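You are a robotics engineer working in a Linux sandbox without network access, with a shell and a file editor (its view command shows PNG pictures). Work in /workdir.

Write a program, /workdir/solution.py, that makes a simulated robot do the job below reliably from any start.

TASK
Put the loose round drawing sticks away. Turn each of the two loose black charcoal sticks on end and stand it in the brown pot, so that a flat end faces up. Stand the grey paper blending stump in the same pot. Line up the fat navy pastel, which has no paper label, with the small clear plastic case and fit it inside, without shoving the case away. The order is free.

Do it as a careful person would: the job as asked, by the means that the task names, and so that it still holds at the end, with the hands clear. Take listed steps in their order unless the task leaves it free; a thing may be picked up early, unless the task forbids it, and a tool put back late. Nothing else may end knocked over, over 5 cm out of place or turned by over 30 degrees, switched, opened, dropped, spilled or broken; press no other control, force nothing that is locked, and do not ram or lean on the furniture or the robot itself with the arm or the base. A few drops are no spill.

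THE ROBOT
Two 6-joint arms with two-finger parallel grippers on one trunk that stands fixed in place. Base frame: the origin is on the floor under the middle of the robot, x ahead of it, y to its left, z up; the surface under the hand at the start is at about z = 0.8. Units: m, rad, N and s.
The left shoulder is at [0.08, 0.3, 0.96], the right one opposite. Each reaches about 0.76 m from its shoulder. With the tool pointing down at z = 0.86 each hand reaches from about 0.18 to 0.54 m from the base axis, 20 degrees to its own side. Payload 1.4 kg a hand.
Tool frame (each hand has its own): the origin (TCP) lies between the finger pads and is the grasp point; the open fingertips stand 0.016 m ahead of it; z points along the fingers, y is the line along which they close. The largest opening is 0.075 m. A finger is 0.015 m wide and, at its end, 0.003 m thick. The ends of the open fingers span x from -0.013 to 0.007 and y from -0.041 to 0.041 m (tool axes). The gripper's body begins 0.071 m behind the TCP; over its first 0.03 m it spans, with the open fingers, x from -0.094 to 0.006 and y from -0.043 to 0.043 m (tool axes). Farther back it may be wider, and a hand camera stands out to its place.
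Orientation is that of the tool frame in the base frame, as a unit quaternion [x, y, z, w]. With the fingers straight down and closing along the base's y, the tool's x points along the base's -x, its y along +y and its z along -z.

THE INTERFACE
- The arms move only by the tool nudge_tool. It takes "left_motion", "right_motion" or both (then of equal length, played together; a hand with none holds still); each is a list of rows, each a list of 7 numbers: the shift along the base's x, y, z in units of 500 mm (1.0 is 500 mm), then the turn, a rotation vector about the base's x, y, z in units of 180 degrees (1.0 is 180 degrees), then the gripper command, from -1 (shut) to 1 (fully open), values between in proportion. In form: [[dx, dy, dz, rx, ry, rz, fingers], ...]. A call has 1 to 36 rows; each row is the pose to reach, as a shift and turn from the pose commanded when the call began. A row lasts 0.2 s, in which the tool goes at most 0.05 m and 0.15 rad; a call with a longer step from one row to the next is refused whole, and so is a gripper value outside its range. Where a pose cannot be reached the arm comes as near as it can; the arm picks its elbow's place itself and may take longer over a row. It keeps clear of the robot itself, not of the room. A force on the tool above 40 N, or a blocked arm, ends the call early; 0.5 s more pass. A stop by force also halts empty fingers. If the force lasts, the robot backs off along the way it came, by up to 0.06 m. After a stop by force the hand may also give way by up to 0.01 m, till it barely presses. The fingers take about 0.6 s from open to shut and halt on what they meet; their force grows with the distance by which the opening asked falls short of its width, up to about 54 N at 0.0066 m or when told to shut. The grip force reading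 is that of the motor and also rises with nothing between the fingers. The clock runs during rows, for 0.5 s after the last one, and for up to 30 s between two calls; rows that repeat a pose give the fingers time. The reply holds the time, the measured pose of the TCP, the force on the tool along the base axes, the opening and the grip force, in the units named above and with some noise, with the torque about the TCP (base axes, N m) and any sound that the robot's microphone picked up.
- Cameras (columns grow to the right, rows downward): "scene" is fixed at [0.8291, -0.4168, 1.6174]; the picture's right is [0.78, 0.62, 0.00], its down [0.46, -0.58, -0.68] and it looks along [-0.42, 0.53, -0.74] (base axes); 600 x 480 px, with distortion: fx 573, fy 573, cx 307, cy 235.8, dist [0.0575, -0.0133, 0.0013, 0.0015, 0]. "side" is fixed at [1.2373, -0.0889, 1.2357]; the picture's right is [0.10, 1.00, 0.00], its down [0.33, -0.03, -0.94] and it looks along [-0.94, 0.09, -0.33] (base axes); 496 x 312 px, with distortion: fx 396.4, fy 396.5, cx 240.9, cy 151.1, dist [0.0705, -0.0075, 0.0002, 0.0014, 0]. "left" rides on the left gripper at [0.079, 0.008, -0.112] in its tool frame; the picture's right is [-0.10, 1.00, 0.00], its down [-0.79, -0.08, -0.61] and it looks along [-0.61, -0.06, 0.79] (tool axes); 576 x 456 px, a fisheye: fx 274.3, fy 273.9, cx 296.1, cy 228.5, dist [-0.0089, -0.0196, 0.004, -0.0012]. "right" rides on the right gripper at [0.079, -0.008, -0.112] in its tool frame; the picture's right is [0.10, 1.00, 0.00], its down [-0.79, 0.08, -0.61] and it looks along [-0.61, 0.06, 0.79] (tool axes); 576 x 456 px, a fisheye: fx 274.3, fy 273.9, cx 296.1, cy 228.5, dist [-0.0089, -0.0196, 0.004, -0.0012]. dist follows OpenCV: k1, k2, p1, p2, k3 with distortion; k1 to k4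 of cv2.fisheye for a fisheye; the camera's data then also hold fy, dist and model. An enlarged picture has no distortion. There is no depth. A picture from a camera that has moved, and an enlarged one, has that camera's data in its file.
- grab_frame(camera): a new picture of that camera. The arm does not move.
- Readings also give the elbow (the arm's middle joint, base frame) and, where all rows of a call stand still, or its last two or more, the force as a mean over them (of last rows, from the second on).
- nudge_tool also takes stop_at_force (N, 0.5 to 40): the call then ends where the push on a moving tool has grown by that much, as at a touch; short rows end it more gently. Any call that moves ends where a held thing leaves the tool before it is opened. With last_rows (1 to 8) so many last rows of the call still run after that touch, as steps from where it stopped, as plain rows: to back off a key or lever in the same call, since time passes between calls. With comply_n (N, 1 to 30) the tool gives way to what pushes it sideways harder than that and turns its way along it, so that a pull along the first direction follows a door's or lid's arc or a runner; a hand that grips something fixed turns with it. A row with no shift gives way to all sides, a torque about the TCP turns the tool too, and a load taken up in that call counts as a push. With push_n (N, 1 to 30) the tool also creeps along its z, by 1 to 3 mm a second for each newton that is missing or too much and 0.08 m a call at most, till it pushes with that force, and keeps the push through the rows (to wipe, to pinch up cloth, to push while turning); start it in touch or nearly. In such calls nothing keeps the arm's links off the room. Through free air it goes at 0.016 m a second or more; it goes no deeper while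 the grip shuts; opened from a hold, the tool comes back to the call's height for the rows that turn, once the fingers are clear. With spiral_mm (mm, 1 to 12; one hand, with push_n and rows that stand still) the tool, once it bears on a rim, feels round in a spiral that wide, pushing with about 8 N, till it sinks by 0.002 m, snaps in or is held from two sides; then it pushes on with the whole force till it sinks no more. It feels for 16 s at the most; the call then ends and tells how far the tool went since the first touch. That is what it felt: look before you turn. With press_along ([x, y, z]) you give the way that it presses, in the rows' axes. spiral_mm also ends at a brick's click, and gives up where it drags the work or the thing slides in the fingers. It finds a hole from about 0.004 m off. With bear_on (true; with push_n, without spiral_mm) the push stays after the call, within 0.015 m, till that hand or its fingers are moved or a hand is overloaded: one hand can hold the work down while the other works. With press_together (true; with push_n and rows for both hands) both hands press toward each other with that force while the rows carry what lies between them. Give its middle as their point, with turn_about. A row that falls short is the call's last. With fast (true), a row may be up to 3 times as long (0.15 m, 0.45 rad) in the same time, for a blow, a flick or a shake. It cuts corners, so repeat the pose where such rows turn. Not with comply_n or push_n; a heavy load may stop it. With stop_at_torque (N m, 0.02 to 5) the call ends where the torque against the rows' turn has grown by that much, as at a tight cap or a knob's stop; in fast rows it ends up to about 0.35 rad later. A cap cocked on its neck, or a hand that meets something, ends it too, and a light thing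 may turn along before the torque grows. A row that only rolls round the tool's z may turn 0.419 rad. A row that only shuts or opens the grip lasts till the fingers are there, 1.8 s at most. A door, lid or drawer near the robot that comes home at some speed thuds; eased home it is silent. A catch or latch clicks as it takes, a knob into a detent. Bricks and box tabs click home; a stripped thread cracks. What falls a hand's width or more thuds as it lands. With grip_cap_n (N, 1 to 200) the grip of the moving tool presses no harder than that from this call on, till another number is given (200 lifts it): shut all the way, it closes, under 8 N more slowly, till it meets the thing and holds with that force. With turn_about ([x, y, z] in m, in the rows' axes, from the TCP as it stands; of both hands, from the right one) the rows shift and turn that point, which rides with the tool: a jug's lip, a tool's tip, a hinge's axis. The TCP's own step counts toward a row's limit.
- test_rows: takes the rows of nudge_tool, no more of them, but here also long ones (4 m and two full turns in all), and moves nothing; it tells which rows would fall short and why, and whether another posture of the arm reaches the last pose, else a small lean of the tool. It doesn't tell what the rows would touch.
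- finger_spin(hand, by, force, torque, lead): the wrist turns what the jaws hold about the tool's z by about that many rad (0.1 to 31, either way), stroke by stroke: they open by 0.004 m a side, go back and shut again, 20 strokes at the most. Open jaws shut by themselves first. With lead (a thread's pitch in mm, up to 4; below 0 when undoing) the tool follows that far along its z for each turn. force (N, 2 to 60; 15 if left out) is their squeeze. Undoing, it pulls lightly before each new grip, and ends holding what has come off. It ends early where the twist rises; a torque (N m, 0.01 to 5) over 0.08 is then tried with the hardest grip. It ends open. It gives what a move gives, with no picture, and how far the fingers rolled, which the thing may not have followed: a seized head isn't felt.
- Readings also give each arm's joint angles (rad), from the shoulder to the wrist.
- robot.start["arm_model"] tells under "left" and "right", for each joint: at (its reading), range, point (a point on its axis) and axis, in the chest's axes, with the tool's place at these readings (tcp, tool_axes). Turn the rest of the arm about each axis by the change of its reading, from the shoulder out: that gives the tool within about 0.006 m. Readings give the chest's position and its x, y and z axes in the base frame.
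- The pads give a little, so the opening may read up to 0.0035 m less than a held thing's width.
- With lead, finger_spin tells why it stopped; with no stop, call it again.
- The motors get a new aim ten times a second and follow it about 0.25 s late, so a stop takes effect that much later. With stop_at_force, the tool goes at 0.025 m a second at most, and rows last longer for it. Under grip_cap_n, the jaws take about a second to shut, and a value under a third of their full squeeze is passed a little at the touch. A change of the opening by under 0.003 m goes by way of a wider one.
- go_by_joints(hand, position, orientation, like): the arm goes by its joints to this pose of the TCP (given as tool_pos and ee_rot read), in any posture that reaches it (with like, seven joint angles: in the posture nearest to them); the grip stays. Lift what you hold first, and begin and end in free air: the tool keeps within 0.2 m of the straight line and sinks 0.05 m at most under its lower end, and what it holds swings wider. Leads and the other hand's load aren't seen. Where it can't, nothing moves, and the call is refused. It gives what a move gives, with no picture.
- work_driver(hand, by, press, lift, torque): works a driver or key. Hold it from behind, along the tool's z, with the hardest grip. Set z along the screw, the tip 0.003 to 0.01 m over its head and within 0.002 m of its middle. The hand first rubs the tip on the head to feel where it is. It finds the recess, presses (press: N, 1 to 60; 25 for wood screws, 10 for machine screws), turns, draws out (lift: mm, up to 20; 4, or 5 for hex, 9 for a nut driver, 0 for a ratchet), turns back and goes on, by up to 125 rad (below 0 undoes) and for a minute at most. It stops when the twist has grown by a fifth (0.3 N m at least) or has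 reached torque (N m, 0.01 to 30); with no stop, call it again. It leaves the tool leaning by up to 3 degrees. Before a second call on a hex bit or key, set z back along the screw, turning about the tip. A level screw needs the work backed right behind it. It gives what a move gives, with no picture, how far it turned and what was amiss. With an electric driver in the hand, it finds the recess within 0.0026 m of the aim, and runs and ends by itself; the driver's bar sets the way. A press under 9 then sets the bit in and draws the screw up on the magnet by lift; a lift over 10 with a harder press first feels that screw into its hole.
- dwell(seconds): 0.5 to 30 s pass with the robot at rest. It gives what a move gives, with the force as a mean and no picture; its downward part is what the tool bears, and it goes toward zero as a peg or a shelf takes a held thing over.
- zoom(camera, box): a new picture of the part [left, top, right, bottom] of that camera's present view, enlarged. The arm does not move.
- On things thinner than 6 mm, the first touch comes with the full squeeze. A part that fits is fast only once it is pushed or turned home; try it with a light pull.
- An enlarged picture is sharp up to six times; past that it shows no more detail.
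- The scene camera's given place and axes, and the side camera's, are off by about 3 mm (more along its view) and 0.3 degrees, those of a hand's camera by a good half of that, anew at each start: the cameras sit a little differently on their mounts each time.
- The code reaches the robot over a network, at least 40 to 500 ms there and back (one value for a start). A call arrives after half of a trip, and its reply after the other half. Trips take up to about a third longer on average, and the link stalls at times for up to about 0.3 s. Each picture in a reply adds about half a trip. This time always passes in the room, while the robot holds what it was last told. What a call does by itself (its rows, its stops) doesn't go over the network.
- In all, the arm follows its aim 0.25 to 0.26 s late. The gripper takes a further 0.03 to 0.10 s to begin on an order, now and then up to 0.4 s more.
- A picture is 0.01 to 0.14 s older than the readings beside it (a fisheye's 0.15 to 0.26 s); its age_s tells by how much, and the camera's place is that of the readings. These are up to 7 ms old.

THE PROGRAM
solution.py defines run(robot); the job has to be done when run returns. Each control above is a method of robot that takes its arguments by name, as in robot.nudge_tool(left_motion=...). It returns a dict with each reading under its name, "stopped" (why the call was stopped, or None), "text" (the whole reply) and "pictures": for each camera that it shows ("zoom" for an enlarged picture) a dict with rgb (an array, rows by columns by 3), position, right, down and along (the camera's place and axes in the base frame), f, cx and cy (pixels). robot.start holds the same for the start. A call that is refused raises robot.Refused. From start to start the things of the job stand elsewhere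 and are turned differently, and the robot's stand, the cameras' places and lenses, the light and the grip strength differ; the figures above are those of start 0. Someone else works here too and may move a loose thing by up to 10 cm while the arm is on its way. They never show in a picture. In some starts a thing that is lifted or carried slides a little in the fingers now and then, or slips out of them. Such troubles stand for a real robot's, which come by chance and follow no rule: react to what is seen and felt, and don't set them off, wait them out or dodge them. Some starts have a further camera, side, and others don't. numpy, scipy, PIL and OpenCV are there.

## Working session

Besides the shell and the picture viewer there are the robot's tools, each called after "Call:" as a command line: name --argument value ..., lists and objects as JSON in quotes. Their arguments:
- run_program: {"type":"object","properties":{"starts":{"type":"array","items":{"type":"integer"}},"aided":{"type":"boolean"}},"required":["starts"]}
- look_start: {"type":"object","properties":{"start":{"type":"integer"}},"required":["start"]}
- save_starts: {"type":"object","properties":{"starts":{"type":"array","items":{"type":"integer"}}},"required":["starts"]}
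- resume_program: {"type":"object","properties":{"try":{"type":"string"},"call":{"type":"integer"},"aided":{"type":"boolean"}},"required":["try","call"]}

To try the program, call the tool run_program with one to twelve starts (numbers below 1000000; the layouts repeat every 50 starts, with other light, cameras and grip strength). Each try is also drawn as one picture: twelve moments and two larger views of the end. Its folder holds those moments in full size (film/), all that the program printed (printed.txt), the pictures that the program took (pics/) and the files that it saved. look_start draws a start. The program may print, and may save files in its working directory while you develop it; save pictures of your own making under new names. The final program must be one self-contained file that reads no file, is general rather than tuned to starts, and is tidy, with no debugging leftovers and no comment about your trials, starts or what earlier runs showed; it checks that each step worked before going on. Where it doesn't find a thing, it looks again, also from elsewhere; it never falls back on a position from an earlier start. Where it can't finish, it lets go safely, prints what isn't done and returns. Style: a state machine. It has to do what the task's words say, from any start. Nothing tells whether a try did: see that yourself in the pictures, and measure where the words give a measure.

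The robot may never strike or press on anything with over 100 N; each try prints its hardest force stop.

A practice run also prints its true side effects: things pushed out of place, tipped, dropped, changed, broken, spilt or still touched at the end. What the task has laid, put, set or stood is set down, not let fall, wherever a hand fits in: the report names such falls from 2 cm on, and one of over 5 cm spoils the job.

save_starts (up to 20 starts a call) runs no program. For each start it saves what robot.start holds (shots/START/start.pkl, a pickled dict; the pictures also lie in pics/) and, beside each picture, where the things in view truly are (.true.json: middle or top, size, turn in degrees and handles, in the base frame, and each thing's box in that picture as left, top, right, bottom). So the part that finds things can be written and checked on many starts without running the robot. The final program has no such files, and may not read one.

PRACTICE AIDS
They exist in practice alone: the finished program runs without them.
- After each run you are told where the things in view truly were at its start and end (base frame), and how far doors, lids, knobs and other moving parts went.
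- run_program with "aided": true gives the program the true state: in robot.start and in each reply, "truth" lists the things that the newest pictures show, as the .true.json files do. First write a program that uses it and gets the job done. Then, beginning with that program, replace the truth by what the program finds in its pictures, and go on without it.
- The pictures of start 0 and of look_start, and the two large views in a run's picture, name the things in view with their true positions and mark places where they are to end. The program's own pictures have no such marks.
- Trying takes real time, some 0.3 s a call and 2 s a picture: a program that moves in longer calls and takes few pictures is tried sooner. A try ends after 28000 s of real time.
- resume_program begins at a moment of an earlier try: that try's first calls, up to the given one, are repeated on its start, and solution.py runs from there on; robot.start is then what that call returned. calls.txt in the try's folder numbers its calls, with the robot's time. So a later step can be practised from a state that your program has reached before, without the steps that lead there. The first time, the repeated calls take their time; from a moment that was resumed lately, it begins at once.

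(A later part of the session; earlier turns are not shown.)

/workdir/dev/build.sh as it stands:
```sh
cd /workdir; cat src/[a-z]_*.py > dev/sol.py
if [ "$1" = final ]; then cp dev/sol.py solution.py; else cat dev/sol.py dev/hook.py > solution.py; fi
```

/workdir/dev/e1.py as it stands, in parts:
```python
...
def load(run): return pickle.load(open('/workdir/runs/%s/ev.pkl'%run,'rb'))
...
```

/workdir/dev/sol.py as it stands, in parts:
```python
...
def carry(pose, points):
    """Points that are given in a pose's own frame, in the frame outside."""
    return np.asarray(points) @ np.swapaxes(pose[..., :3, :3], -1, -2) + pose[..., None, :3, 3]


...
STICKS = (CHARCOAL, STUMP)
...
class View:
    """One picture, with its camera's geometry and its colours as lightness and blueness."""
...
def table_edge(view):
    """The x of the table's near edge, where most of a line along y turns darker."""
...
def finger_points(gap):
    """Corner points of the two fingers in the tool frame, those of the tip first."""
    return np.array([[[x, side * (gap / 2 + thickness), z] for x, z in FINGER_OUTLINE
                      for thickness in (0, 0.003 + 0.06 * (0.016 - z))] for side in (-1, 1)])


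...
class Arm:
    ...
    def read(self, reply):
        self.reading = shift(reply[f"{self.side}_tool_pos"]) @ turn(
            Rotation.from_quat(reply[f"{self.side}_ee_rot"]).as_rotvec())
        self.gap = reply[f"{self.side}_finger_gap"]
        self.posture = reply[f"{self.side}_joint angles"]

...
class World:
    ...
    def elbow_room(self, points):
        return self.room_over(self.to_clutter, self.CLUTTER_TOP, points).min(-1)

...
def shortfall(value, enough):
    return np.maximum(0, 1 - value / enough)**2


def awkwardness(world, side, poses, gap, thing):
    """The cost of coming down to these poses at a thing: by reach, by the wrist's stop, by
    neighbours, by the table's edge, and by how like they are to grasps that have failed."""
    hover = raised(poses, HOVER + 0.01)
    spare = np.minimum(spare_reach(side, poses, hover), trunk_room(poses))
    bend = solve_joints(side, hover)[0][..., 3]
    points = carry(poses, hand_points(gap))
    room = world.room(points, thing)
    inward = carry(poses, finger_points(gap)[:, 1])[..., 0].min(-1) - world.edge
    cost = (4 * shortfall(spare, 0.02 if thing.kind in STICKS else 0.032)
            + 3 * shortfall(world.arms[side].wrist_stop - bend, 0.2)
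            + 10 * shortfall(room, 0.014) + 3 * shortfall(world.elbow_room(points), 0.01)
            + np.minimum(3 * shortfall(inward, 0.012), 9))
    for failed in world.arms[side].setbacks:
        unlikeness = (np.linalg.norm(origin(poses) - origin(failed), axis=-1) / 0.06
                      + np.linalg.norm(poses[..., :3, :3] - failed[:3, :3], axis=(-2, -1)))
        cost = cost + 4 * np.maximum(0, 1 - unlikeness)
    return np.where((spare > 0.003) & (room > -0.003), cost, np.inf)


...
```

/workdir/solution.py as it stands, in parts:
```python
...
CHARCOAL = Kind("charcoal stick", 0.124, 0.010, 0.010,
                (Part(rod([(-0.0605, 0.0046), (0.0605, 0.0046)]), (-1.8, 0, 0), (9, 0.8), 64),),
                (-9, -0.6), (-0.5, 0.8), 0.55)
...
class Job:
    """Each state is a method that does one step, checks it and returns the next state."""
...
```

```bash
cd /workdir && python3 - <<'E'
import re
p='src/d_plan.py'; s=open(p).read()
old='''    inward = carry(poses, finger_points(gap)[:, 1])[..., 0].min(-1) - world.edge
'''
new='''    tips = carry(poses, finger_points(gap)[:, 1])
    overhang = np.minimum(shortfall(tips[..., 0].min(-1) - world.edge, 0.012), 3)
    if thing.kind in STICKS:  # a fingertip beyond the edge catches on it unless it is raised
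        span = tips[..., 1, :] - tips[..., 0, :]
        overhang = overhang * (1 + shortfall(-np.sign(span[..., 0]) * span[..., 2], 0.008))
'''
assert old in s; s=s.replace(old,new)
old='''            + 10 * shortfall(room, 0.014) + 3 * shortfall(world.elbow_room(points), 0.01)
            + np.minimum(3 * shortfall(inward, 0.012), 9))
'''
new='''            + 10 * shortfall(room, 0.014) + 3 * shortfall(world.elbow_room(points), 0.01)
            + 3 * overhang)
'''
assert old in s; s=s.replace(old,new); open(p,'w').write(s)
E
cat src/[a-z]_*.py > dev/sol.py; sed -n 1030,1050p dev/sol.py; ls shots | wc -l; ls shots/13 shots/13/pics
cd dev && cat > r2.py <<'E'
import json,pickle,glob
from sol import *
for n in range(50):
    try: st=pickle.load(open(f'../shots/{n}/start.pkl','rb'))
    except Exception as e: print(n,'none'); continue
    e=table_edge(View(st['pictures']['scene']))
    tr=json.load(open(glob.glob(f'../shots/{n}/pics/*scene.true.json')[0]))
    tr=tr if isinstance(tr,list) else next(v for v in tr.values() if isinstance(v,list))
    for t in tr:
        if t['name'] in('charcoal stick','paper blending stump'):
            c=t.get('centre') or t.get('middle'); y=np.radians(t['yaw']); w=0.019
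            best=c[0]+0.045*abs(np.cos(y))-w*abs(np.sin(y))-e; worst=c[0]-0.045*abs(np.cos(y))-w*abs(np.sin(y))-e
            if worst<0.02: print(n,t['name'][:5],'edge %.3f'%e,c[:2],t['yaw'],'best %.0f worst %.0f'%(best*1000,worst*1000))
E
python3 r2.py
```

```text
        world.swap(thing, stopover)
        onward = min((plan.cost for plan in direct_plans(world, stopover, slot)), default=np.inf)
        lays = {side: grasps(world, side, stopover, leans, 10) for side in SHOULDERS}
        world.swap(stopover, thing)
        for side, arm in world.arms.items():
            for pick, lay in product(picks[side], lays[side]):
                if pick.lean == lay.lean and np.isfinite(onward):
                    place = Thing.on_table(thing.kind, stopover.middle, stopover.yaw + lay.flip)
                    handling = 4 + (pick.cost + lay.cost + arm.distrust) / 2
                    yield Plan(thing, pick, handling + cost + onward, place)


def best_plan(world, thing, slot):
    plans = list(direct_plans(world, thing, slot))
    if not any(plan.cost < 9 for plan in plans):
        plans += stopover_plans(world, thing, slot)
    return min(plans, key=lambda plan: plan.cost, default=None)


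# ------------------------------------------------------------------ measuring

54
shots/13:
pics
start.pkl

shots/13/pics:
000_left.json
000_left.png
000_left.true.json
000_right.json
000_right.png
000_right.true.json
000_scene.json
000_scene.png
000_scene.true.json
000_side.json
000_side.png
000_side.true.json
6 charc edge 0.302 [0.342, 0.04] 94.0 best 24 worst 18
8 paper edge 0.300 [0.366, 0.225] -149.0 best 95 worst 18
9 paper edge 0.250 [0.303, 0.22] 40.0 best 75 worst 6
10 paper edge 0.296 [0.334, 0.115] -85.0 best 23 worst 15
11 charc edge 0.304 [0.348, 0.167] 171.0 best 85 worst -3
12 paper edge 0.304 [0.349, 0.153] -70.0 best 43 worst 12
13 paper edge 0.248 [0.265, 0.25] 86.0 best 1 worst -5
14 paper edge 0.352 [0.383, -0.033] -103.0 best 23 worst 2
16 paper edge 0.296 [0.353, 0.116] -158.0 best 92 worst 8
18 charc edge 0.304 [0.357, 0.218] -68.0 best 52 worst 19
18 paper edge 0.304 [0.365, 0.063] 6.0 best 104 worst 14
20 paper edge 0.294 [0.361, 0.168] -167.0 best 107 worst 19
21 paper edge 0.344 [0.371, -0.051] 72.0 best 23 worst -5
22 charc edge 0.238 [0.298, 0.145] 0.0 best 105 worst 15
23 paper edge 0.300 [0.339, 0.282] 57.0 best 48 worst -1
24 paper edge 0.302 [0.362, 0.165] 139.0 best 81 worst 14
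26 paper edge 0.300 [0.345, 0.221] -131.0 best 60 worst 1
31 charc edge 0.302 [0.358, 0.11] 166.0 best 95 worst 8
31 paper edge 0.302 [0.336, 0.249] 123.0 best 43 worst -6
36 paper edge 0.252 [0.28, 0.042] 87.0 best 11 worst 7
40 paper edge 0.302 [0.335, 0.209] 60.0 best 39 worst -6
42 paper edge 0.254 [0.305, -0.029] 171.0 best 92 worst 4
```

```bash
cd /workdir && sh dev/build.sh && cat >> solution.py <<'E'
_init=Job.__init__
def _i(j,r):
    _init(j,r); j.stood=[CHARCOAL,CHARCOAL]; j.boxed=True
Job.__init__=_i
E
python3 - <<'E'
import json
print(open('/workdir/runs/061_start1063/calls.txt').read().split('\n')[156:160])
E
```

```text
['157 263.7 s grab_frame', '158 270.4 s nudge_tool', '159 271.2 s go_by_joints', '160 271.2 s grab_frame']
```

Call:
resume_program --try "061_start1063" --call 159 --aided true

```text
start 1063: the program ran to its end; ended at 271 s after 0 calls; force stops 0; side effects: none; picture: runs/064_start1063/film.png
truly, at the start (base frame, m): charcoal stick middle [0.473, 0.058, 0.805], turned -166.0 degrees; brush water pot middle [0.664, 0.018, 0.842], turned 160.0 degrees; charcoal stick middle [0.355, 0.271, 0.805], turned 9.0 degrees; paper blending stump middle [0.265, 0.25, 0.807], turned 86.0 degrees; fat pastel middle [0.377, -0.002, 0.811], turned 150.0 degrees; clear case top [0.339, -0.132, 0.804], turned 126.0 degrees; clear pastel case middle [0.339, -0.132, 0.813], turned 126.0 degrees; square pastel middle [0.56, -0.404, 0.815], turned -90.0 degrees; green working pastel middle [0.594, 0.277, 0.812], turned -7.0 degrees; blue working pastel middle [0.594, 0.349, 0.812], turned -7.0 degrees; square pastel middle [0.58, -0.404, 0.815], turned -89.0 degrees; yellow working pastel middle [0.606, 0.313, 0.812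], turned -1.0 degrees; pastel dish middle [0.6, 0.33, 0.807], turned -94.0 degrees; square pastel middle [0.56, -0.451, 0.815], turned -90.0 degrees; square pastel middle [0.6, -0.403, 0.815], turned -90.0 degrees; red working pastel middle [0.606, 0.385, 0.812], turned -1.0 degrees
truly, at the end (base frame, m): charcoal stick middle [0.666, -0.005, 0.865], turned 76.0 degrees; brush water pot middle [0.664, 0.018, 0.842], turned 160.0 degrees; charcoal stick middle [0.683, 0.013, 0.863], turned -37.0 degrees; paper blending stump middle [0.265, 0.25, 0.807], turned 86.0 degrees; fat pastel middle [0.338, -0.133, 0.815], turned 126.0 degrees; clear case top [0.337, -0.134, 0.804], turned 125.0 degrees; square pastel middle [0.56, -0.451, 0.815], turned -90.0 degrees; square pastel middle [0.56, -0.498, 0.815], turned -89.0 degrees; square pastel middle [0.56, -0.404, 0.815], turned -90.0 degrees; square pastel middle [0.56, -0.544, 0.815], turned -90.0 degrees; clear pastel case middle [0.337, -0.134, 0.813], turned 125.0 degrees; square pastel middle [0.58, -0.45, 0.815], turned -90.0 degrees; square pastel middle [0.58, -0.498, 0.814], turned -90.0 degrees; square pastel middle [0.56, -0.592, 0.815], turned -90.0 degrees; square pastel middle [0.58, -0.404, 0.815], turned -89.0 degrees; square pastel middle [0.58, -0.545, 0.814], turned -90.0 degrees
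^^^^^
  File "solution.py", line 1580, in run
    job, state = Job(robot), State.SURVEY
                 ~~~^^^^^^^
  File "solution.py", line 1703, in _i
    _init(j,r); j.stood=[CHARCOAL,CHARCOAL]; j.boxed=True
    ~~~~~^^^^^
  File "solution.py", line 1188, in __init__
    self.arms = {side: Arm(robot, side) for side in SHOULDERS}
                       ~~~^^^^^^^^^^^^^
  File "solution.py", line 601, in __init__
    self.mount = np.linalg.inv(camera_pose(robot.start["pictures"][side])) @ self.reading
                                           ~~~~~~~~~~~~~~~~~~~~~~~^^^^^^
KeyError: 'left'

 t=0
```

```bash
cd /workdir && cat $(ls -d runs/* | tail -1)/log.txt | cut -c1-190 | head -70
```

```text
Traceback (most recent call last):
  File "solution.py", line 1697, in run
    try: _run(_R(robot))
         ~~~~^^^^^^^^^^^
  File "solution.py", line 1580, in run
    job, state = Job(robot), State.SURVEY
                 ~~~^^^^^^^
  File "solution.py", line 1703, in _i
    _init(j,r); j.stood=[CHARCOAL,CHARCOAL]; j.boxed=True
    ~~~~~^^^^^
  File "solution.py", line 1188, in __init__
    self.arms = {side: Arm(robot, side) for side in SHOULDERS}
                       ~~~^^^^^^^^^^^^^
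  File "solution.py", line 601, in __init__
    self.mount = np.linalg.inv(camera_pose(robot.start["pictures"][side])) @ self.reading
                                           ~~~~~~~~~~~~~~~~~~~~~~~^^^^^^
KeyError: 'left'
```

```bash
cd /workdir && sh dev/build.sh && cat > dev/stub.py <<'E'
_init=Job.__init__
def _i(j,r):
    r.start=dict(r.start); r.start['pictures']={s:r.grab_frame(camera=s)['pictures'][s] for s in ('left','right')}
    _init(j,r); j.stood=[CHARCOAL,CHARCOAL]; j.boxed=True
Job.__init__=_i
E
cat dev/stub.py >> solution.py
```

```text
(no output)
```

Call:
resume_program --try "061_start1063" --call 159 --aided true

```text
start 1063: the program ran to its end; ended at 410 s after 81 calls; force stops 0; side effects: none; picture: runs/065_start1063/film.png
truly, at the start (base frame, m): charcoal stick middle [0.473, 0.058, 0.805], turned -166.0 degrees; brush water pot middle [0.664, 0.018, 0.842], turned 160.0 degrees; charcoal stick middle [0.355, 0.271, 0.805], turned 9.0 degrees; paper blending stump middle [0.265, 0.25, 0.807], turned 86.0 degrees; fat pastel middle [0.377, -0.002, 0.811], turned 150.0 degrees; clear case top [0.339, -0.132, 0.804], turned 126.0 degrees; clear pastel case middle [0.339, -0.132, 0.813], turned 126.0 degrees; square pastel middle [0.56, -0.404, 0.815], turned -90.0 degrees; green working pastel middle [0.594, 0.277, 0.812], turned -7.0 degrees; blue working pastel middle [0.594, 0.349, 0.812], turned -7.0 degrees; square pastel middle [0.58, -0.404, 0.815], turned -89.0 degrees; yellow working pastel middle [0.606, 0.313, 0.812], turned -1.0 degrees; pastel dish middle [0.6, 0.33, 0.807], turned -94.0 degrees; square pastel middle [0.56, -0.451, 0.815], turned -90.0 degrees; square pastel middle [0.6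, -0.403, 0.815], turned -90.0 degrees; red working pastel middle [0.606, 0.385, 0.812], turned -1.0 degrees
truly, at the end (base frame, m): charcoal stick middle [0.666, -0.002, 0.863], turned 57.0 degrees; brush water pot middle [0.664, 0.018, 0.842], turned 160.0 degrees; charcoal stick middle [0.685, 0.017, 0.862], turned -54.0 degrees; paper blending stump middle [0.675, 0.01, 0.866], turned -55.0 degrees; fat pastel middle [0.338, -0.133, 0.815], turned 126.0 degrees; clear case top [0.337, -0.134, 0.804], turned 125.0 degrees; square pastel middle [0.56, -0.451, 0.815], turned -90.0 degrees; square pastel middle [0.56, -0.498, 0.815], turned -89.0 degrees; square pastel middle [0.56, -0.404, 0.815], turned -90.0 degrees; square pastel middle [0.56, -0.544, 0.815], turned -90.0 degrees; clear pastel case middle [0.337, -0.134, 0.813], turned 125.0 degrees; square pastel middle [0.58, -0.45, 0.815], turned -90.0 degrees; square pastel middle [0.58, -0.498, 0.814], turned -90.0 degrees; square pastel middle [0.56, -0.592, 0.815], turned -90.0 degrees; square pastel middle [0.58, -0.404, 0.815], turned -89.0 degrees; square pastel middle [0.58, -0.545, 0.814], turned -90.0 degrees
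Everything is put away.
ap ap gr st t=406
```

```bash
cd /workdir && cat $(ls -d runs/* | tail -1)/log.txt | cut -c1-170 | head -70
```

```text
SURVEY #2 t=0
  swing #3 l True to 220,470,950 miss -1.0,-1.1,-1.8 gap37.8
  swing #5 r True to 220,-470,950 miss -0.2,-0.5,0.0 gap37.4
  spot po po 661,13,842 y0 s0.89
  spot ch 
  spot bl 
  spot na na 331,-139,812 y128 s0.80
  spot cl cl 333,-140,814 y125 s0.78
  swing #21 l True to 330,250,970 miss 2.2,-1.3,2.8 gap37.8
  swing #24 l True to 330,80,970 miss -1.0,0.0,-5.7 gap37.8
  swing #27 l True to 460,120,970 miss 1.1,0.0,0.9 gap37.8
  swing #30 l True to 220,470,950 miss 1.3,0.9,3.1 gap37.8
  swing #32 r True to 330,-250,970 miss 1.1,0.5,0.1 gap37.4
  edge 0.246 stood 2 boxed True things 4
CHOOSE #33 t=321
  plan bl 595,333,807 y23 s0.62 left b-15 r12 cost 13.3 via bl 486,330,807 y90 s0.00
APPROACH #33 t=321
  swing #34 r True to 220,-470,950 miss -2.7,1.2,-3.0 gap37.4
  swing #36 l True to 592,334,864 miss -1.8,-1.0,-12.4 gap37.8
  near #37 None d   T[bl 265,250,807 y86 t0 f800]
SURVEY #37 t=335
  swing #38 l True to 220,470,950 miss -3.6,0.7,3.2 gap37.8
  spot po po 661,13,842 y0 s0.89
  spot ch 
  spot bl 
  spot na na 332,-138,812 y126 s0.80
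  spot cl cl 334,-140,814 y125 s0.78
  edge 0.246 stood 2 boxed True things 4
CHOOSE #49 t=342
  plan bl 260,244,807 y86 s0.66 left b22 r-9 cost 10.1 
APPROACH #49 t=342
  swing #50 l True to 265,290,863 miss 0.5,-2.9,-1.0 gap37.8
  near #51 bl 270,244,810 y90 s0.77 d 9.9,0.1,3.5  T[bl 265,250,807 y86 t0 f800]
GRIP #51 t=356
  touch #54 True misread 3.0 miss -1.8,0.7,-2.0
  near #55 bl 273,246,807 y90 s0.84 d 3.1,1.7,0.5  T[bl 265,250,807 y86 t0 f800]
  fingers #56 0 gap 13.1 at 280,290,819  => 
  fingers #57 0 gap 12.8 at 281,290,819  =>  T[bl 272,250,808 y88 t6 f799] T[po 664,18,842 y160 t0]
STAND #58 t=366
  held #59 35.1,0.0,28.9 -> 35.6,-0.8,25.8 b23->19 s0.69  true-in-tool 31,7,27 wt4  T[bl 262,248,860 y87 t3 f851]
  swing #60 l True to 597,122,1020 miss 0.8,-0.6,-9.2 gap12.8
  held #63 35.6,-0.8,25.8 -> 36.0,-0.5,26.5 b19->20 s0.71  true-in-tool 30,2,20 wt72  T[bl 595,124,994 y-40 t73 f922]
  pot #63 po 657,9,835 y-0 s0.65 d -4,-4,-7 tilt [4.5 2.4]  T[po 664,18,842 y160 t0]
  go #64 miss -0.8,-3.0,-0.8  T[bl 671,13,1014 y-71 t85 f941] T[po 664,18,842 y160 t0]
  go #65 miss -1.4,0.9,14.6  T[bl 670,9,962 y-60 t83 f889] T[po 664,18,842 y160 t0]
  lower #73 left 1.3  T[bl 668,9,881 y-65 t84 f808] T[po 664,18,842 y160 t0]
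  fingers #74 38 gap 37.8 at 664,13,914  T[bl 668,9,881 y-65 t84 f808] T[po 664,18,842 y160 t0] =>  T[bl 675,10,866 y-55 t67 f799] T[po 664,18,842 y160 t0]
  go #75 miss -2.9,2.0,12.7  T[bl 675,10,866 y-55 t67 f799] T[po 664,18,842 y160 t0]
SURVEY #75 t=399
  swing #76 l True to 220,470,950 miss -1.4,1.8,-5.3 gap37.8
  spot po po 662,13,842 y0 s0.86
  gained True
  spot ch 
  spot bl 
  spot na na 332,-138,812 y126 s0.80
  spot cl cl 333,-140,814 y125 s0.78
  edge 0.246 stood 3 boxed True things 3
CHOOSE #81 t=406
FINISH #81 t=406
```

```bash
cd /workdir && sh dev/build.sh
```

```text
(no output)
```

Call:
run_program --starts '[713,763,813,863,736,786,721,714,710,740]' --aided true

```text
start 713: the program ran to its end; ended at 418 s after 215 calls; force stops 0; side effects: none; picture: runs/066_start713/film.png
truly, at the start (base frame, m): charcoal stick middle [0.473, 0.058, 0.805], turned -166.0 degrees; brush water pot middle [0.664, 0.018, 0.842], turned 160.0 degrees; charcoal stick middle [0.355, 0.271, 0.805], turned 9.0 degrees; paper blending stump middle [0.265, 0.25, 0.807], turned 86.0 degrees; fat pastel middle [0.377, -0.002, 0.811], turned 150.0 degrees; clear case top [0.339, -0.132, 0.804], turned 126.0 degrees; clear pastel case middle [0.339, -0.132, 0.813], turned 126.0 degrees; square pastel middle [0.56, -0.404, 0.815], turned -90.0 degrees; green working pastel middle [0.594, 0.277, 0.812], turned -7.0 degrees; blue working pastel middle [0.594, 0.349, 0.812], turned -7.0 degrees; square pastel middle [0.58, -0.404, 0.815], turned -89.0 degrees; yellow working pastel middle [0.606, 0.313, 0.812], turned -1.0 degrees; pastel dish middle [0.6, 0.33, 0.807], turned -94.0 degrees; square pastel middle [0.56, -0.451, 0.815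], turned -90.0 degrees; red working pastel middle [0.606, 0.385, 0.812], turned -1.0 degrees; square pastel middle [0.6, -0.403, 0.815], turned -90.0 degrees
truly, at the end (base frame, m): charcoal stick middle [0.66, 0.006, 0.866], turned 87.0 degrees; brush water pot middle [0.664, 0.018, 0.842], turned 160.0 degrees; charcoal stick middle [0.682, 0.014, 0.862], turned -53.0 degrees; paper blending stump middle [0.677, 0.0, 0.873], turned -70.0 degrees; fat pastel middle [0.337, -0.133, 0.815], turned 126.0 degrees; clear case top [0.337, -0.133, 0.804], turned 125.0 degrees; square pastel middle [0.56, -0.451, 0.815], turned -90.0 degrees; square pastel middle [0.56, -0.498, 0.815], turned -89.0 degrees; square pastel middle [0.56, -0.404, 0.815], turned -90.0 degrees; square pastel middle [0.56, -0.544, 0.815], turned -90.0 degrees; clear pastel case middle [0.337, -0.133, 0.813], turned 125.0 degrees; square pastel middle [0.58, -0.45, 0.815], turned -90.0 degrees; square pastel middle [0.58, -0.498, 0.814], turned -90.0 degrees; square pastel middle [0.56, -0.592, 0.815], turned -90.0 degrees; square pastel middle [0.58, -0.404, 0.815], turned -89.0 degrees; square pastel middle [0.58, -0.545, 0.814], turned -90.0 degrees
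Everything is put away.
ap gr st ap gr la ap gr st ap gr al re al in ap gr st t=411

start 763: the program ran to its end; ended at 363 s after 165 calls; force stops 0; side effects: none; picture: runs/066_start763/film.png
truly, at the start (base frame, m): charcoal stick middle [0.473, 0.058, 0.805], turned -166.0 degrees; brush water pot middle [0.664, 0.018, 0.842], turned 160.0 degrees; charcoal stick middle [0.355, 0.271, 0.805], turned 9.0 degrees; paper blending stump middle [0.265, 0.25, 0.807], turned 86.0 degrees; fat pastel middle [0.377, -0.002, 0.811], turned 150.0 degrees; clear case top [0.339, -0.132, 0.804], turned 126.0 degrees; clear pastel case middle [0.339, -0.132, 0.813], turned 126.0 degrees; square pastel middle [0.56, -0.404, 0.815], turned -90.0 degrees; green working pastel middle [0.594, 0.277, 0.812], turned -7.0 degrees; blue working pastel middle [0.594, 0.349, 0.812], turned -7.0 degrees; square pastel middle [0.58, -0.404, 0.815], turned -89.0 degrees; yellow working pastel middle [0.606, 0.313, 0.812], turned -1.0 degrees; pastel dish middle [0.6, 0.33, 0.807], turned -94.0 degrees; square pastel middle [0.56, -0.451, 0.815], turned -90.0 degrees; red working pastel middle [0.606, 0.385, 0.812], turned -1.0 degrees; square pastel middle [0.6, -0.403, 0.815], turned -90.0 degrees
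truly, at the end (base frame, m): charcoal stick middle [0.659, -0.003, 0.864], turned 109.0 degrees; brush water pot middle [0.664, 0.018, 0.842], turned 160.0 degrees; charcoal stick middle [0.682, 0.017, 0.861], turned -54.0 degrees; paper blending stump middle [0.669, 0.006, 0.866], turned -65.0 degrees; fat pastel middle [0.339, -0.131, 0.815], turned 127.0 degrees; clear case top [0.339, -0.132, 0.804], turned 126.0 degrees; square pastel middle [0.56, -0.451, 0.815], turned -90.0 degrees; square pastel middle [0.56, -0.498, 0.815], turned -89.0 degrees; square pastel middle [0.56, -0.404, 0.815], turned -90.0 degrees; square pastel middle [0.56, -0.544, 0.815], turned -90.0 degrees; clear pastel case middle [0.339, -0.132, 0.813], turned 126.0 degrees; square pastel middle [0.58, -0.45, 0.815], turned -90.0 degrees; square pastel middle [0.58, -0.498, 0.814], turned -90.0 degrees; square pastel middle [0.56, -0.592, 0.815], turned -90.0 degrees; square pastel middle [0.58, -0.404, 0.815], turned -89.0 degrees; square pastel middle [0.58, -0.545, 0.814], turned -90.0 degrees
Everything is put away.
ap gr st ap gr la ap gr st ap gr al in ap gr st t=358

start 813: the program ran to its end; ended at 381 s after 199 calls; force stops 0; side effects: none; picture: runs/066_start813/film.png
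truly, at the start (base frame, m): charcoal stick middle [0.473, 0.058, 0.805], turned -166.0 degrees; brush water pot middle [0.664, 0.018, 0.842], turned 160.0 degrees; charcoal stick middle [0.355, 0.271, 0.805], turned 9.0 degrees; paper blending stump middle [0.265, 0.25, 0.807], turned 86.0 degrees; fat pastel middle [0.377, -0.002, 0.811], turned 150.0 degrees; clear case top [0.339, -0.132, 0.804], turned 126.0 degrees; clear pastel case middle [0.339, -0.132, 0.813], turned 126.0 degrees; square pastel middle [0.56, -0.404, 0.815], turned -90.0 degrees; green working pastel middle [0.594, 0.277, 0.812], turned -7.0 degrees; blue working pastel middle [0.594, 0.349, 0.812], turned -7.0 degrees; yellow working pastel middle [0.606, 0.313, 0.812], turned -1.0 degrees; square pastel middle [0.58, -0.404, 0.815], turned -89.0 degrees; pastel dish middle [0.6, 0.33, 0.807], turned -94.0 degrees; square pastel middle [0.56, -0.451, 0.815], turned -90.0 degrees; red working pastel middle [0.606, 0.385, 0.812], turned -1.0 degrees; square pastel middle [0.6, -0.403, 0.815], turned -90.0 degrees
truly, at the end (base frame, m): charcoal stick middle [0.658, 0.005, 0.86], turned 103.0 degrees; brush water pot middle [0.664, 0.018, 0.842], turned 160.0 degrees; charcoal stick middle [0.681, 0.012, 0.862], turned -69.0 degrees; paper blending stump middle [0.673, 0.002, 0.87], turned 109.0 degrees; fat pastel middle [0.338, -0.128, 0.815], turned 126.0 degrees; clear case top [0.339, -0.132, 0.804], turned 126.0 degrees; square pastel middle [0.56, -0.451, 0.815], turned -90.0 degrees; square pastel middle [0.56, -0.498, 0.815], turned -89.0 degrees; square pastel middle [0.56, -0.404, 0.815], turned -90.0 degrees; square pastel middle [0.56, -0.544, 0.815], turned -90.0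 degrees; clear pastel case middle [0.339, -0.132, 0.813], turned 126.0 degrees; square pastel middle [0.58, -0.45, 0.815], turned -90.0 degrees; square pastel middle [0.58, -0.498, 0.814], turned -90.0 degrees; square pastel middle [0.56, -0.592, 0.815], turned -90.0 degrees; square pastel middle [0.58, -0.404, 0.815], turned -89.0 degrees; square pastel middle [0.58, -0.545, 0.814], turned -90.0 degrees
Everything is put away.
ap gr st ap gr la ap gr st ap gr al in ap ap ap gr st t=376

start 863: the program ran to its end; ended at 462 s after 228 calls; force stops 0; side effects: none; picture: runs/066_start863/film.png
truly, at the start (base frame, m): charcoal stick middle [0.473, 0.058, 0.805], turned -166.0 degrees; brush water pot middle [0.664, 0.018, 0.842], turned 160.0 degrees; charcoal stick middle [0.355, 0.271, 0.805], turned 9.0 degrees; paper blending stump middle [0.265, 0.25, 0.807], turned 86.0 degrees; fat pastel middle [0.377, -0.002, 0.811], turned 150.0 degrees; clear case top [0.339, -0.132, 0.804], turned 126.0 degrees; clear pastel case middle [0.339, -0.132, 0.813], turned 126.0 degrees; square pastel middle [0.56, -0.404, 0.815], turned -90.0 degrees; green working pastel middle [0.594, 0.277, 0.812], turned -7.0 degrees; blue working pastel middle [0.594, 0.349, 0.812], turned -7.0 degrees; yellow working pastel middle [0.606, 0.313, 0.812], turned -1.0 degrees; pastel dish middle [0.6, 0.33, 0.807], turned -94.0 degrees; square pastel middle [0.56, -0.451, 0.815], turned -90.0 degrees; red working pastel middle [0.606, 0.385, 0.812], turned -1.0 degrees; square pastel middle [0.58, -0.45, 0.815], turned -90.0 degrees; square pastel middle [0.56, -0.498, 0.815], turned -89.0 degrees
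truly, at the end (base frame, m): charcoal stick middle [0.66, -0.005, 0.865], turned 90.0 degrees; brush water pot middle [0.664, 0.018, 0.842], turned 160.0 degrees; charcoal stick middle [0.676, 0.001, 0.862], turned -105.0 degrees; paper blending stump middle [0.685, 0.026, 0.874], turned -177.0 degrees; fat pastel middle [0.336, -0.134, 0.815], turned 128.0 degrees; clear case top [0.337, -0.134, 0.804], turned 128.0 degrees; square pastel middle [0.56, -0.451, 0.815], turned -90.0 degrees; square pastel middle [0.56, -0.498, 0.815], turned -89.0 degrees; square pastel middle [0.56, -0.404, 0.815], turned -90.0 degrees; square pastel middle [0.56, -0.544, 0.815], turned -90.0 degrees; clear pastel case middle [0.337, -0.134, 0.813], turned 128.0 degrees; square pastel middle [0.58, -0.45, 0.815], turned -90.0 degrees; square pastel middle [0.58, -0.498, 0.814], turned -90.0 degrees; square pastel middle [0.56, -0.592, 0.815], turned -90.0 degrees; square pastel middle [0.58, -0.404, 0.815], turned -89.0 degrees; square pastel middle [0.58, -0.545, 0.814], turned -90.0 degrees
Everything is put away.
ap gr st ap gr la ap gr st ap gr al in ap ap ap gr la ap gr st t=458

start 736: the program ran to its end; ended at 322 s after 159 calls; force stops 0; side effects: none; picture: runs/066_start736/film.png
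truly, at the start (base frame, m): charcoal stick middle [0.472, 0.035, 0.805], turned 95.0 degrees; brush water pot middle [0.67, -0.002, 0.842], turned -178.0 degrees; charcoal stick middle [0.392, 0.154, 0.805], turned 132.0 degrees; paper blending stump middle [0.28, 0.042, 0.807], turned 87.0 degrees; fat pastel middle [0.317, -0.118, 0.811], turned -13.0 degrees; clear case top [0.442, -0.155, 0.804], turned 95.0 degrees; clear pastel case middle [0.442, -0.155, 0.813], turned 95.0 degrees; blue working pastel middle [0.594, 0.299, 0.812], turned -7.0 degrees; pastel dish middle [0.6, 0.28, 0.807], turned -94.0 degrees; green working pastel middle [0.594, 0.227, 0.812], turned -7.0 degrees; red working pastel middle [0.606, 0.335, 0.812], turned -1.0 degrees; yellow working pastel middle [0.606, 0.263, 0.812], turned -1.0 degrees; square pastel middle [0.56, -0.454, 0.815], turned -90.0 degrees; square pastel middle [0.58, -0.454, 0.815], turned -89.0 degrees; square pastel middle [0.6, -0.453, 0.815], turned -90.0 degrees; square pastel middle [0.56, -0.501, 0.815], turned -90.0 degrees
truly, at the end (base frame, m): charcoal stick middle [0.672, 0.017, 0.862], turned -147.0 degrees; brush water pot middle [0.67, -0.002, 0.842], turned -178.0 degrees; charcoal stick middle [0.691, 0.002, 0.863], turned -116.0 degrees; paper blending stump middle [0.675, -0.015, 0.866], turned -81.0 degrees; fat pastel middle [0.44, -0.156, 0.815], turned -86.0 degrees; clear case top [0.441, -0.155, 0.804], turned 94.0 degrees; square pastel middle [0.56, -0.454, 0.815], turned -90.0 degrees; square pastel middle [0.56, -0.501, 0.815], turned -90.0 degrees; square pastel middle [0.56, -0.548, 0.815], turned -89.0 degrees; square pastel middle [0.58, -0.454, 0.815], turned -89.0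 degrees; square pastel middle [0.58, -0.5, 0.815], turned -90.0 degrees; square pastel middle [0.56, -0.594, 0.815], turned -90.0 degrees; square pastel middle [0.58, -0.548, 0.814], turned -90.0 degrees; clear pastel case middle [0.441, -0.155, 0.813], turned 94.0 degrees; square pastel middle [0.6, -0.453, 0.815], turned -90.0 degrees; square pastel middle [0.6, -0.5, 0.815], turned -90.0 degrees
Everything is put away.
ap gr st ap gr st ap ap gr st ap gr al in t=315

start 786: the program ran to its end; ended at 299 s after 140 calls; force stops 0; side effects: none; picture: runs/066_start786/film.png
truly, at the start (base frame, m): charcoal stick middle [0.472, 0.035, 0.805], turned 95.0 degrees; brush water pot middle [0.67, -0.002, 0.842], turned -178.0 degrees; charcoal stick middle [0.392, 0.154, 0.805], turned 132.0 degrees; paper blending stump middle [0.28, 0.042, 0.807], turned 87.0 degrees; fat pastel middle [0.317, -0.118, 0.811], turned -13.0 degrees; clear case top [0.442, -0.155, 0.804], turned 95.0 degrees; clear pastel case middle [0.442, -0.155, 0.813], turned 95.0 degrees; blue working pastel middle [0.594, 0.299, 0.812], turned -7.0 degrees; pastel dish middle [0.6, 0.28, 0.807], turned -94.0 degrees; green working pastel middle [0.594, 0.227, 0.812], turned -7.0 degrees; red working pastel middle [0.606, 0.335, 0.812], turned -1.0 degrees; yellow working pastel middle [0.606, 0.263, 0.812], turned -1.0 degrees; square pastel middle [0.56, -0.454, 0.815], turned -90.0 degrees; square pastel middle [0.58, -0.454, 0.815], turned -89.0 degrees; square pastel middle [0.6, -0.453, 0.815], turned -90.0 degrees; square pastel middle [0.56, -0.501, 0.815], turned -90.0 degrees
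truly, at the end (base frame, m): charcoal stick middle [0.674, 0.02, 0.865], turned -83.0 degrees; brush water pot middle [0.67, -0.002, 0.842], turned -178.0 degrees; charcoal stick middle [0.689, -0.018, 0.866], turned 127.0 degrees; paper blending stump middle [0.67, -0.016, 0.866], turned 111.0 degrees; fat pastel middle [0.442, -0.154, 0.815], turned -86.0 degrees; clear case top [0.442, -0.154, 0.804], turned 95.0 degrees; square pastel middle [0.56, -0.454, 0.815], turned -90.0 degrees; square pastel middle [0.56, -0.501, 0.815], turned -90.0 degrees; square pastel middle [0.56, -0.548, 0.815], turned -89.0 degrees; square pastel middle [0.58, -0.454, 0.815], turned -89.0 degrees; square pastel middle [0.58, -0.5, 0.815], turned -90.0 degrees; square pastel middle [0.56, -0.594, 0.815], turned -90.0 degrees; square pastel middle [0.58, -0.548, 0.814], turned -90.0 degrees; square pastel middle [0.6, -0.453, 0.815], turned -90.0 degrees; clear pastel case middle [0.442, -0.154, 0.813], turned 95.0 degrees; square pastel middle [0.6, -0.5, 0.815], turned -90.0 degrees
Everything is put away.
ap gr st ap gr st ap gr st ap gr al in t=293

start 721: the program ran to its end; ended at 360 s after 178 calls; force stops 0; side effects: none; picture: runs/066_start721/film.png
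truly, at the start (base frame, m): charcoal stick middle [0.559, 0.004, 0.805], turned 176.0 degrees; brush water pot middle [0.714, 0.004, 0.842], turned -12.0 degrees; charcoal stick middle [0.534, 0.113, 0.805], turned 50.0 degrees; paper blending stump middle [0.371, -0.051, 0.807], turned 72.0 degrees; fat pastel middle [0.453, -0.158, 0.811], turned -81.0 degrees; clear case top [0.482, -0.273, 0.804], turned -29.0 degrees; clear pastel case middle [0.482, -0.273, 0.813], turned -29.0 degrees; blue working pastel middle [0.694, 0.249, 0.812], turned -7.0 degrees; red working pastel middle [0.706, 0.285, 0.812], turned -1.0 degrees; pastel dish middle [0.7, 0.23, 0.807], turned -94.0 degrees; yellow working pastel middle [0.706, 0.213, 0.812], turned -1.0 degrees; green working pastel middle [0.694, 0.177, 0.812], turned -7.0 degrees; square pastel middle [0.66, -0.504, 0.815], turned -90.0 degrees; square pastel middle [0.68, -0.504, 0.815], turned -89.0 degrees; sanguine pastel pencil middle [0.74, 0.42, 0.804], turned -2.0 degrees; square pastel middle [0.66, -0.551, 0.815], turned -90.0 degrees
truly, at the end (base frame, m): charcoal stick middle [0.717, 0.009, 0.866], turned -172.0 degrees; brush water pot middle [0.714, 0.004, 0.842], turned -12.0 degrees; charcoal stick middle [0.734, 0.02, 0.866], turned -135.0 degrees; paper blending stump middle [0.715, -0.019, 0.874], turned -103.0 degrees; fat pastel middle [0.482, -0.272, 0.815], turned -29.0 degrees; clear case top [0.482, -0.273, 0.804], turned -29.0 degrees; clear pastel case middle [0.482, -0.273, 0.813], turned -29.0 degrees
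Everything is put away.
ap gr st ap gr al in ap gr st ap gr la ap gr st t=355

start 714: the program ran to its end; ended at 415 s after 179 calls; force stops 0; side effects: none; picture: runs/066_start714/film.png
truly, at the start (base frame, m): charcoal stick middle [0.597, 0.037, 0.805], turned -58.0 degrees; brush water pot middle [0.735, -0.016, 0.842], turned 10.0 degrees; charcoal stick middle [0.517, -0.016, 0.805], turned -77.0 degrees; paper blending stump middle [0.383, -0.033, 0.807], turned -103.0 degrees; fat pastel middle [0.466, -0.137, 0.811], turned -8.0 degrees; clear case top [0.452, -0.248, 0.804], turned -32.0 degrees; clear pastel case middle [0.452, -0.248, 0.813], turned -32.0 degrees; blue working pastel middle [0.694, 0.249, 0.812], turned -7.0 degrees; red working pastel middle [0.706, 0.285, 0.812], turned -1.0 degrees; pastel dish middle [0.7, 0.23, 0.807], turned -94.0 degrees; yellow working pastel middle [0.706, 0.213, 0.812], turned -1.0 degrees; green working pastel middle [0.694, 0.177, 0.812], turned -7.0 degrees; square pastel middle [0.66, -0.504, 0.815], turned -90.0 degrees; square pastel middle [0.68, -0.504, 0.815], turned -89.0 degrees; square pastel middle [0.66, -0.551, 0.815], turned -90.0 degrees; sanguine pastel pencil middle [0.74, 0.42, 0.804], turned -2.0 degrees
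truly, at the end (base frame, m): charcoal stick middle [0.739, -0.01, 0.866], turned -3.0 degrees; brush water pot middle [0.735, -0.016, 0.842], turned 10.0 degrees; charcoal stick middle [0.753, -0.006, 0.862], turned -23.0 degrees; paper blending stump middle [0.74, -0.037, 0.873], turned 88.0 degrees; fat pastel middle [0.452, -0.249, 0.815], turned -34.0 degrees; clear case top [0.451, -0.248, 0.804], turned -33.0 degrees; clear pastel case middle [0.451, -0.248, 0.813], turned -33.0 degrees
Everything is put away.
ap gr st ap gr al in ap gr st ap gr la ap gr st t=408

start 710: the program ran to its end; ended at 394 s after 160 calls; force stops 0; side effects: none; picture: runs/066_start710/film.png
truly, at the start (base frame, m): charcoal stick middle [0.531, 0.038, 0.805], turned -177.0 degrees; brush water pot middle [0.734, -0.023, 0.842], turned 50.0 degrees; charcoal stick middle [0.48, 0.141, 0.805], turned 90.0 degrees; paper blending stump middle [0.334, 0.115, 0.807], turned -85.0 degrees; fat pastel middle [0.351, -0.088, 0.811], turned -22.0 degrees; clear case top [0.379, -0.192, 0.804], turned 43.0 degrees; clear pastel case middle [0.379, -0.192, 0.813], turned 43.0 degrees; blue working pastel middle [0.644, 0.299, 0.812], turned -7.0 degrees; green working pastel middle [0.644, 0.227, 0.812], turned -7.0 degrees; pastel dish middle [0.65, 0.28, 0.807], turned -94.0 degrees; yellow working pastel middle [0.656, 0.263, 0.812], turned -1.0 degrees; red working pastel middle [0.656, 0.335, 0.812], turned -1.0 degrees; square pastel middle [0.61, -0.454, 0.815], turned -90.0 degrees; square pastel middle [0.63, -0.454, 0.815], turned -89.0 degrees; square pastel middle [0.61, -0.501, 0.815], turned -90.0 degrees; square pastel middle [0.65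, -0.453, 0.815], turned -90.0 degrees
truly, at the end (base frame, m): charcoal stick middle [0.755, -0.02, 0.864], turned -8.0 degrees; brush water pot middle [0.734, -0.023, 0.842], turned 50.0 degrees; charcoal stick middle [0.75, -0.003, 0.866], turned 30.0 degrees; paper blending stump middle [0.721, -0.032, 0.867], turned -178.0 degrees; fat pastel middle [0.378, -0.191, 0.815], turned -136.0 degrees; clear case top [0.379, -0.191, 0.804], turned 43.0 degrees; clear pastel case middle [0.379, -0.191, 0.813], turned 43.0 degrees; square pastel middle [0.61, -0.454, 0.815], turned -90.0 degrees; square pastel middle [0.61, -0.501, 0.815], turned -90.0 degrees; square pastel middle [0.61, -0.548, 0.815], turned -89.0 degrees; square pastel middle [0.63, -0.454, 0.815], turned -89.0 degrees; square pastel middle [0.61, -0.594, 0.815], turned -90.0 degrees; square pastel middle [0.63, -0.5, 0.815], turned -90.0 degrees; square pastel middle [0.63, -0.548, 0.814], turned -90.0 degrees; square pastel middle [0.61, -0.642, 0.815], turned -90.0 degrees; square pastel middle [0.63, -0.595, 0.814], turned -90.0 degrees
Everything is put away.
ap gr st ap gr st ap gr al in ap gr la ap gr st t=387

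start 740: the program ran to its end; ended at 428 s after 224 calls; force stops 0; side effects: charcoal broken; picture: runs/066_start740/film.png
truly, at the start (base frame, m): charcoal stick middle [0.54, 0.156, 0.805], turned 93.0 degrees; brush water pot middle [0.785, 0.153, 0.842], turned -88.0 degrees; charcoal stick middle [0.429, 0.03, 0.805], turned -173.0 degrees; paper blending stump middle [0.335, 0.209, 0.807], turned 60.0 degrees; fat pastel middle [0.361, -0.094, 0.811], turned 17.0 degrees; clear case top [0.489, -0.223, 0.804], turned 22.0 degrees; clear pastel case middle [0.489, -0.223, 0.813], turned 22.0 degrees; blue working pastel middle [0.644, 0.299, 0.812], turned -7.0 degrees; square pastel middle [0.61, -0.454, 0.815], turned -90.0 degrees; pastel dish middle [0.65, 0.28, 0.807], turned -94.0 degrees; green working pastel middle [0.644, 0.227, 0.812], turned -7.0 degrees; red working pastel middle [0.656, 0.335, 0.812], turned -1.0 degrees; yellow working pastel middle [0.656, 0.263, 0.812], turned -1.0 degrees; square pastel middle [0.63, -0.5, 0.815], turned -90.0 degrees; square pastel middle [0.61, -0.548, 0.815], turned -89.0 degrees; square pastel middle [0.63, -0.548, 0.814], turned -90.0 degrees
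truly, at the end (base frame, m): charcoal stick middle [0.8, 0.165, 0.863], turned 20.0 degrees; brush water pot middle [0.785, 0.153, 0.842], turned -88.0 degrees; charcoal stick middle [7.852, -188.551, -60.004], turned -105.0 degrees; paper blending stump middle [0.772, 0.133, 0.875], turned 42.0 degrees; fat pastel middle [0.489, -0.224, 0.815], turned 26.0 degrees; clear case top [0.489, -0.224, 0.804], turned 23.0 degrees; clear pastel case middle [0.489, -0.224, 0.813], turned 23.0 degrees; square pastel middle [0.61, -0.454, 0.815], turned -90.0 degrees; square pastel middle [0.61, -0.501, 0.815], turned -90.0 degrees; square pastel middle [0.63, -0.454, 0.815], turned -89.0 degrees; square pastel middle [0.63, -0.5, 0.815], turned -90.0 degrees; square pastel middle [0.63, -0.548, 0.814], turned -90.0 degrees; square pastel middle [0.65, -0.453, 0.815], turned -90.0 degrees; square pastel middle [0.65, -0.5, 0.815], turned -90.0 degrees
Not done: a charcoal stick is not seen to stand in the pot
ap gr st ap ap gr st ap gr la ap gr ap gr al in t=428
```

```bash
cd /workdir/runs/066_start740 && grep -v "spot\|swing" log.txt | cut -c1-200 | head -90
```

```text
SURVEY #0 t=0
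  edge 0.298 stood 0 boxed False things 6
CHOOSE #11 t=12
  plan ch 539,155,805 y93 s0.94 left b18 r0 cost 0.5 
APPROACH #11 t=12
  near #14 ch 538,151,806 y93 s0.96 d -0.7,-4.0,1.5  T[ch 540,156,805 y93 t0 f800]
GRIP #14 t=26
  touch #16 True misread -0.1 miss -3.5,-1.6,-0.1
  near #18 ch 540,152,806 y93 s0.97 d 2.3,1.1,1.5  T[ch 540,156,805 y93 t0 f800]
  fingers #19 11 gap 11.4 at 533,202,817  => 
  fingers #20 0 gap 8.7 at 533,202,817  => 
STAND #21 t=35
  held #23 44.2,0.0,27.1 -> 47.1,-2.8,26.6 b19->17 s0.79  true-in-tool 41,-1,24 wt2  T[ch 537,153,846 y93 t51 f836]
  held #26 47.1,-2.8,26.6 -> 47.4,-3.0,27.1 b17->17 s0.77  true-in-tool 39,-4,17 wt68  T[ch 645,116,986 y9 t72 f926]
  pot #26 po 779,151,825 y0 s0.78 d -5,-1,-17 tilt [4. 0.]  T[po 785,153,842 y-88 t0]
  go #27 miss 4.2,3.3,-11.6  T[ch 766,160,1019 y118 t88 f957] T[po 785,153,842 y-88 t0]
  go #28 miss -1.9,-0.1,-6.7  T[ch 773,164,980 y115 t88 f917] T[po 785,153,842 y-88 t0]
  lower #35 left -2.0  T[ch 779,163,872 y64 t83 f809] T[po 785,153,842 y-88 t0]
  fingers #36 34 gap 33.9 at 781,173,908  T[ch 779,163,872 y64 t83 f809] T[po 785,153,842 y-88 t0] =>  T[ch 782,169,866 y64 t78 f804] T[po 785,153,842 y-88 t0]
  go #37 miss -2.5,-3.6,14.5  T[ch 800,165,863 y20 t69 f803] T[po 785,153,842 y-88 t0]
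SURVEY #37 t=70
  gained True
  edge 0.298 stood 1 boxed False things 5
CHOOSE #46 t=77
  plan bl 333,208,807 y61 s0.66 left b18 r0 cost 0.5 
APPROACH #46 t=77
  near #49 bl 370,253,806 y61 s0.88 d 36.8,45.1,-1.4  T[bl 374,260,807 y61 t40 f797]
SURVEY #49 t=90
  edge 0.298 stood 1 boxed False things 5
CHOOSE #58 t=97
  plan bl 372,260,807 y61 s0.66 left b18 r0 cost 0.5 
APPROACH #58 t=97
  near #62 bl 370,268,805 y60 s0.96 d -1.5,8.1,-2.5  T[bl 374,260,807 y61 t40 f797]
GRIP #62 t=116
  touch #64 True misread -1.8 miss 0.5,-1.3,-0.2
  near #66 bl 372,268,806 y60 s0.89 d 2.4,0.0,-1.5  T[bl 374,260,807 y61 t40 f797]
  fingers #67 0 gap 13.2 at 343,233,816  =>  T[ch 429,30,805 y-173 t0 f800] T[po 785,153,842 y-88 t0]
  fingers #68 0 gap 12.9 at 344,233,816  =>  T[bl 367,269,807 y60 t95 f800] T[po 785,153,842 y-88 t0]
STAND #69 t=128
  held #71 40.2,0.0,23.0 -> 43.9,-2.7,20.9 b19->15 s0.67  true-in-tool 40,2,23 wt4  T[bl 369,270,860 y60 t95 f852]
  held #75 43.9,-2.7,20.9 -> 44.2,-3.0,21.8 b15->16 s0.62  true-in-tool 38,-3,18 wt69  T[bl 674,241,995 y135 t83 f922]
  pot #75 po 776,153,825 y0 s0.72 d -8,0,-17 tilt [ 4.  -0.3]  T[po 785,153,842 y-88 t0]
  go #76 miss -0.2,-3.6,-4.7  T[bl 769,145,1015 y24 t82 f942] T[po 785,153,842 y-88 t0]
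  go #77 miss 0.5,-0.8,0.5  T[bl 771,142,976 y25 t82 f903] T[po 785,153,842 y-88 t0]
  lower #84 left 0.6  T[bl 780,138,876 y56 t83 f803] T[po 785,153,842 y-88 t0]
  fingers #85 38 gap 37.8 at 779,136,910  T[bl 780,138,876 y56 t83 f803] T[po 785,153,842 y-88 t0] =>  T[bl 774,132,875 y47 t77 f802] T[po 785,153,842 y-88 t0]
  go #86 miss 0.8,2.3,6.7  T[bl 772,133,875 y42 t78 f802] T[po 785,153,842 y-88 t0]
SURVEY #86 t=164
  gained True
  edge 0.298 stood 2 boxed False things 4
CHOOSE #92 t=171
  plan ch 427,28,805 y7 s0.93 left b5 r6 cost 5.0 via ch 438,30,805 y-105 s0.00
APPROACH #92 t=171
  near #94 ch 424,32,806 y7 s0.93 d -3.5,3.5,1.0  T[ch 429,30,805 y-173 t0 f800]
GRIP #94 t=183
  touch #96 True misread 1.6 miss -0.2,0.4,-1.3
  near #97 ch 426,32,804 y7 s0.88 d 2.1,-0.3,-1.3  T[ch 429,30,805 y-173 t0 f800]
  fingers #98 11 gap 10.8 at 424,38,817  T[bl 772,133,875 y42 t78 f802] T[po 785,153,842 y-88 t0] =>  T[bl 772,133,875 y42 t78 f802] T[po 785,153,842 y-88 t0]
  fingers #99 0 gap 9.0 at 423,38,817  =>  T[bl 772,133,875 y42 t78 f802] T[po 785,153,842 y-88 t0]
LAY #100 t=193
  touch #105 True misread -1.1 miss -2.7,2.8,-0.4
  fingers #106 34 gap 33.9 at 449,25,818  T[ch 441,26,806 y-105 t50 f798] T[po 785,153,842 y-88 t0] =>  T[ch 442,26,805 y-105 t51 f798] T[po 785,153,842 y-88 t0]
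SURVEY #107 t=208
  edge 0.298 stood 2 boxed False things 4
CHOOSE #113 t=216
  plan ch 440,24,805 y76 s0.92 left b18 r0 cost 0.5 
APPROACH #113 t=216
  near #116 ch 438,25,807 y75 s0.95 d -2.2,0.7,2.5  T[ch 442,26,805 y-105 t51 f798]
GRIP #116 t=228
  touch #118 True misread 0.8 miss -2.5,0.3,-0.0
  near #120 ch 441,25,806 y75 s0.94 d 2.5,0.3,1.5  T[ch 442,26,805 y-105 t51 f798]
  fingers #121 11 gap 11.4 at 447,74,817  T[ch 442,26,805 y-105 t51 f798] T[po 785,153,842 y-88 t0] =>  T[ch 436,26,805 y-103 t147 f798] T[po 785,153,842 y-88 t0]
   SOUND None  position: [0.0002, -0.0002, 0.9599]
chest axes: [[1.0, 0.0, 0.0001], [0.0, 1.0, 0.0], [-0.0001, 0.0, 1.0]]
heard: crash
  fingers #122 0 gap 2.7 at 453,71,817  =>  T[ch 800,165,863 y20 t69 f803] T[po 785,153,842 y-88 t0]
  fingers #123 34 gap 33.6 at 464,68,817  T[ch 800,165,863 y20 t69 f803] T[po 785,153,842 y-88 t0] =>  T[ch 800,165,863 y20 t69 f803] T[po 785,153,842 y-88 t0]
SURVEY #123 t=236
  edge 0.298 stood 2 boxed False things 3
CHOOSE #154 t=303
  plan na 359,-95,812 y17 s0.83 right b0 r0 cost 0.0 
APPROACH #154 t=303
  near #157 na 362,-87,809 y17 s0.94 d 3.0,8.2,-2.3  T[na 361,-94,811 y17 t0]
GRIP #157 t=310
  settle #159 r True to 361,-84,823 miss 0.6,0.9,0.2 gap75.0
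  fingers #162 0 gap 51.3 at 359,-86,820  =>  T[ch 800,165,863 y20 t69 f803] T[po 785,153,842 y-88 t0]
ALIGN #163 t=320
  held #166 -1.3,0.0,9.3 -> -0.3,2.4,6.8 b0->-0 s0.90  true-in-tool -1,0,9 wt2  T[na 491,-218,875 y23 t11]
  near #166 cl 493,-222,816 y22 s0.81 d 4.8,2.6,2.1  T[cl 489,-223,813 y22 t0]
  case #166 cl 493,-222,816 y23 s0.81  T[cl 489,-223,813 y22 t0]
```

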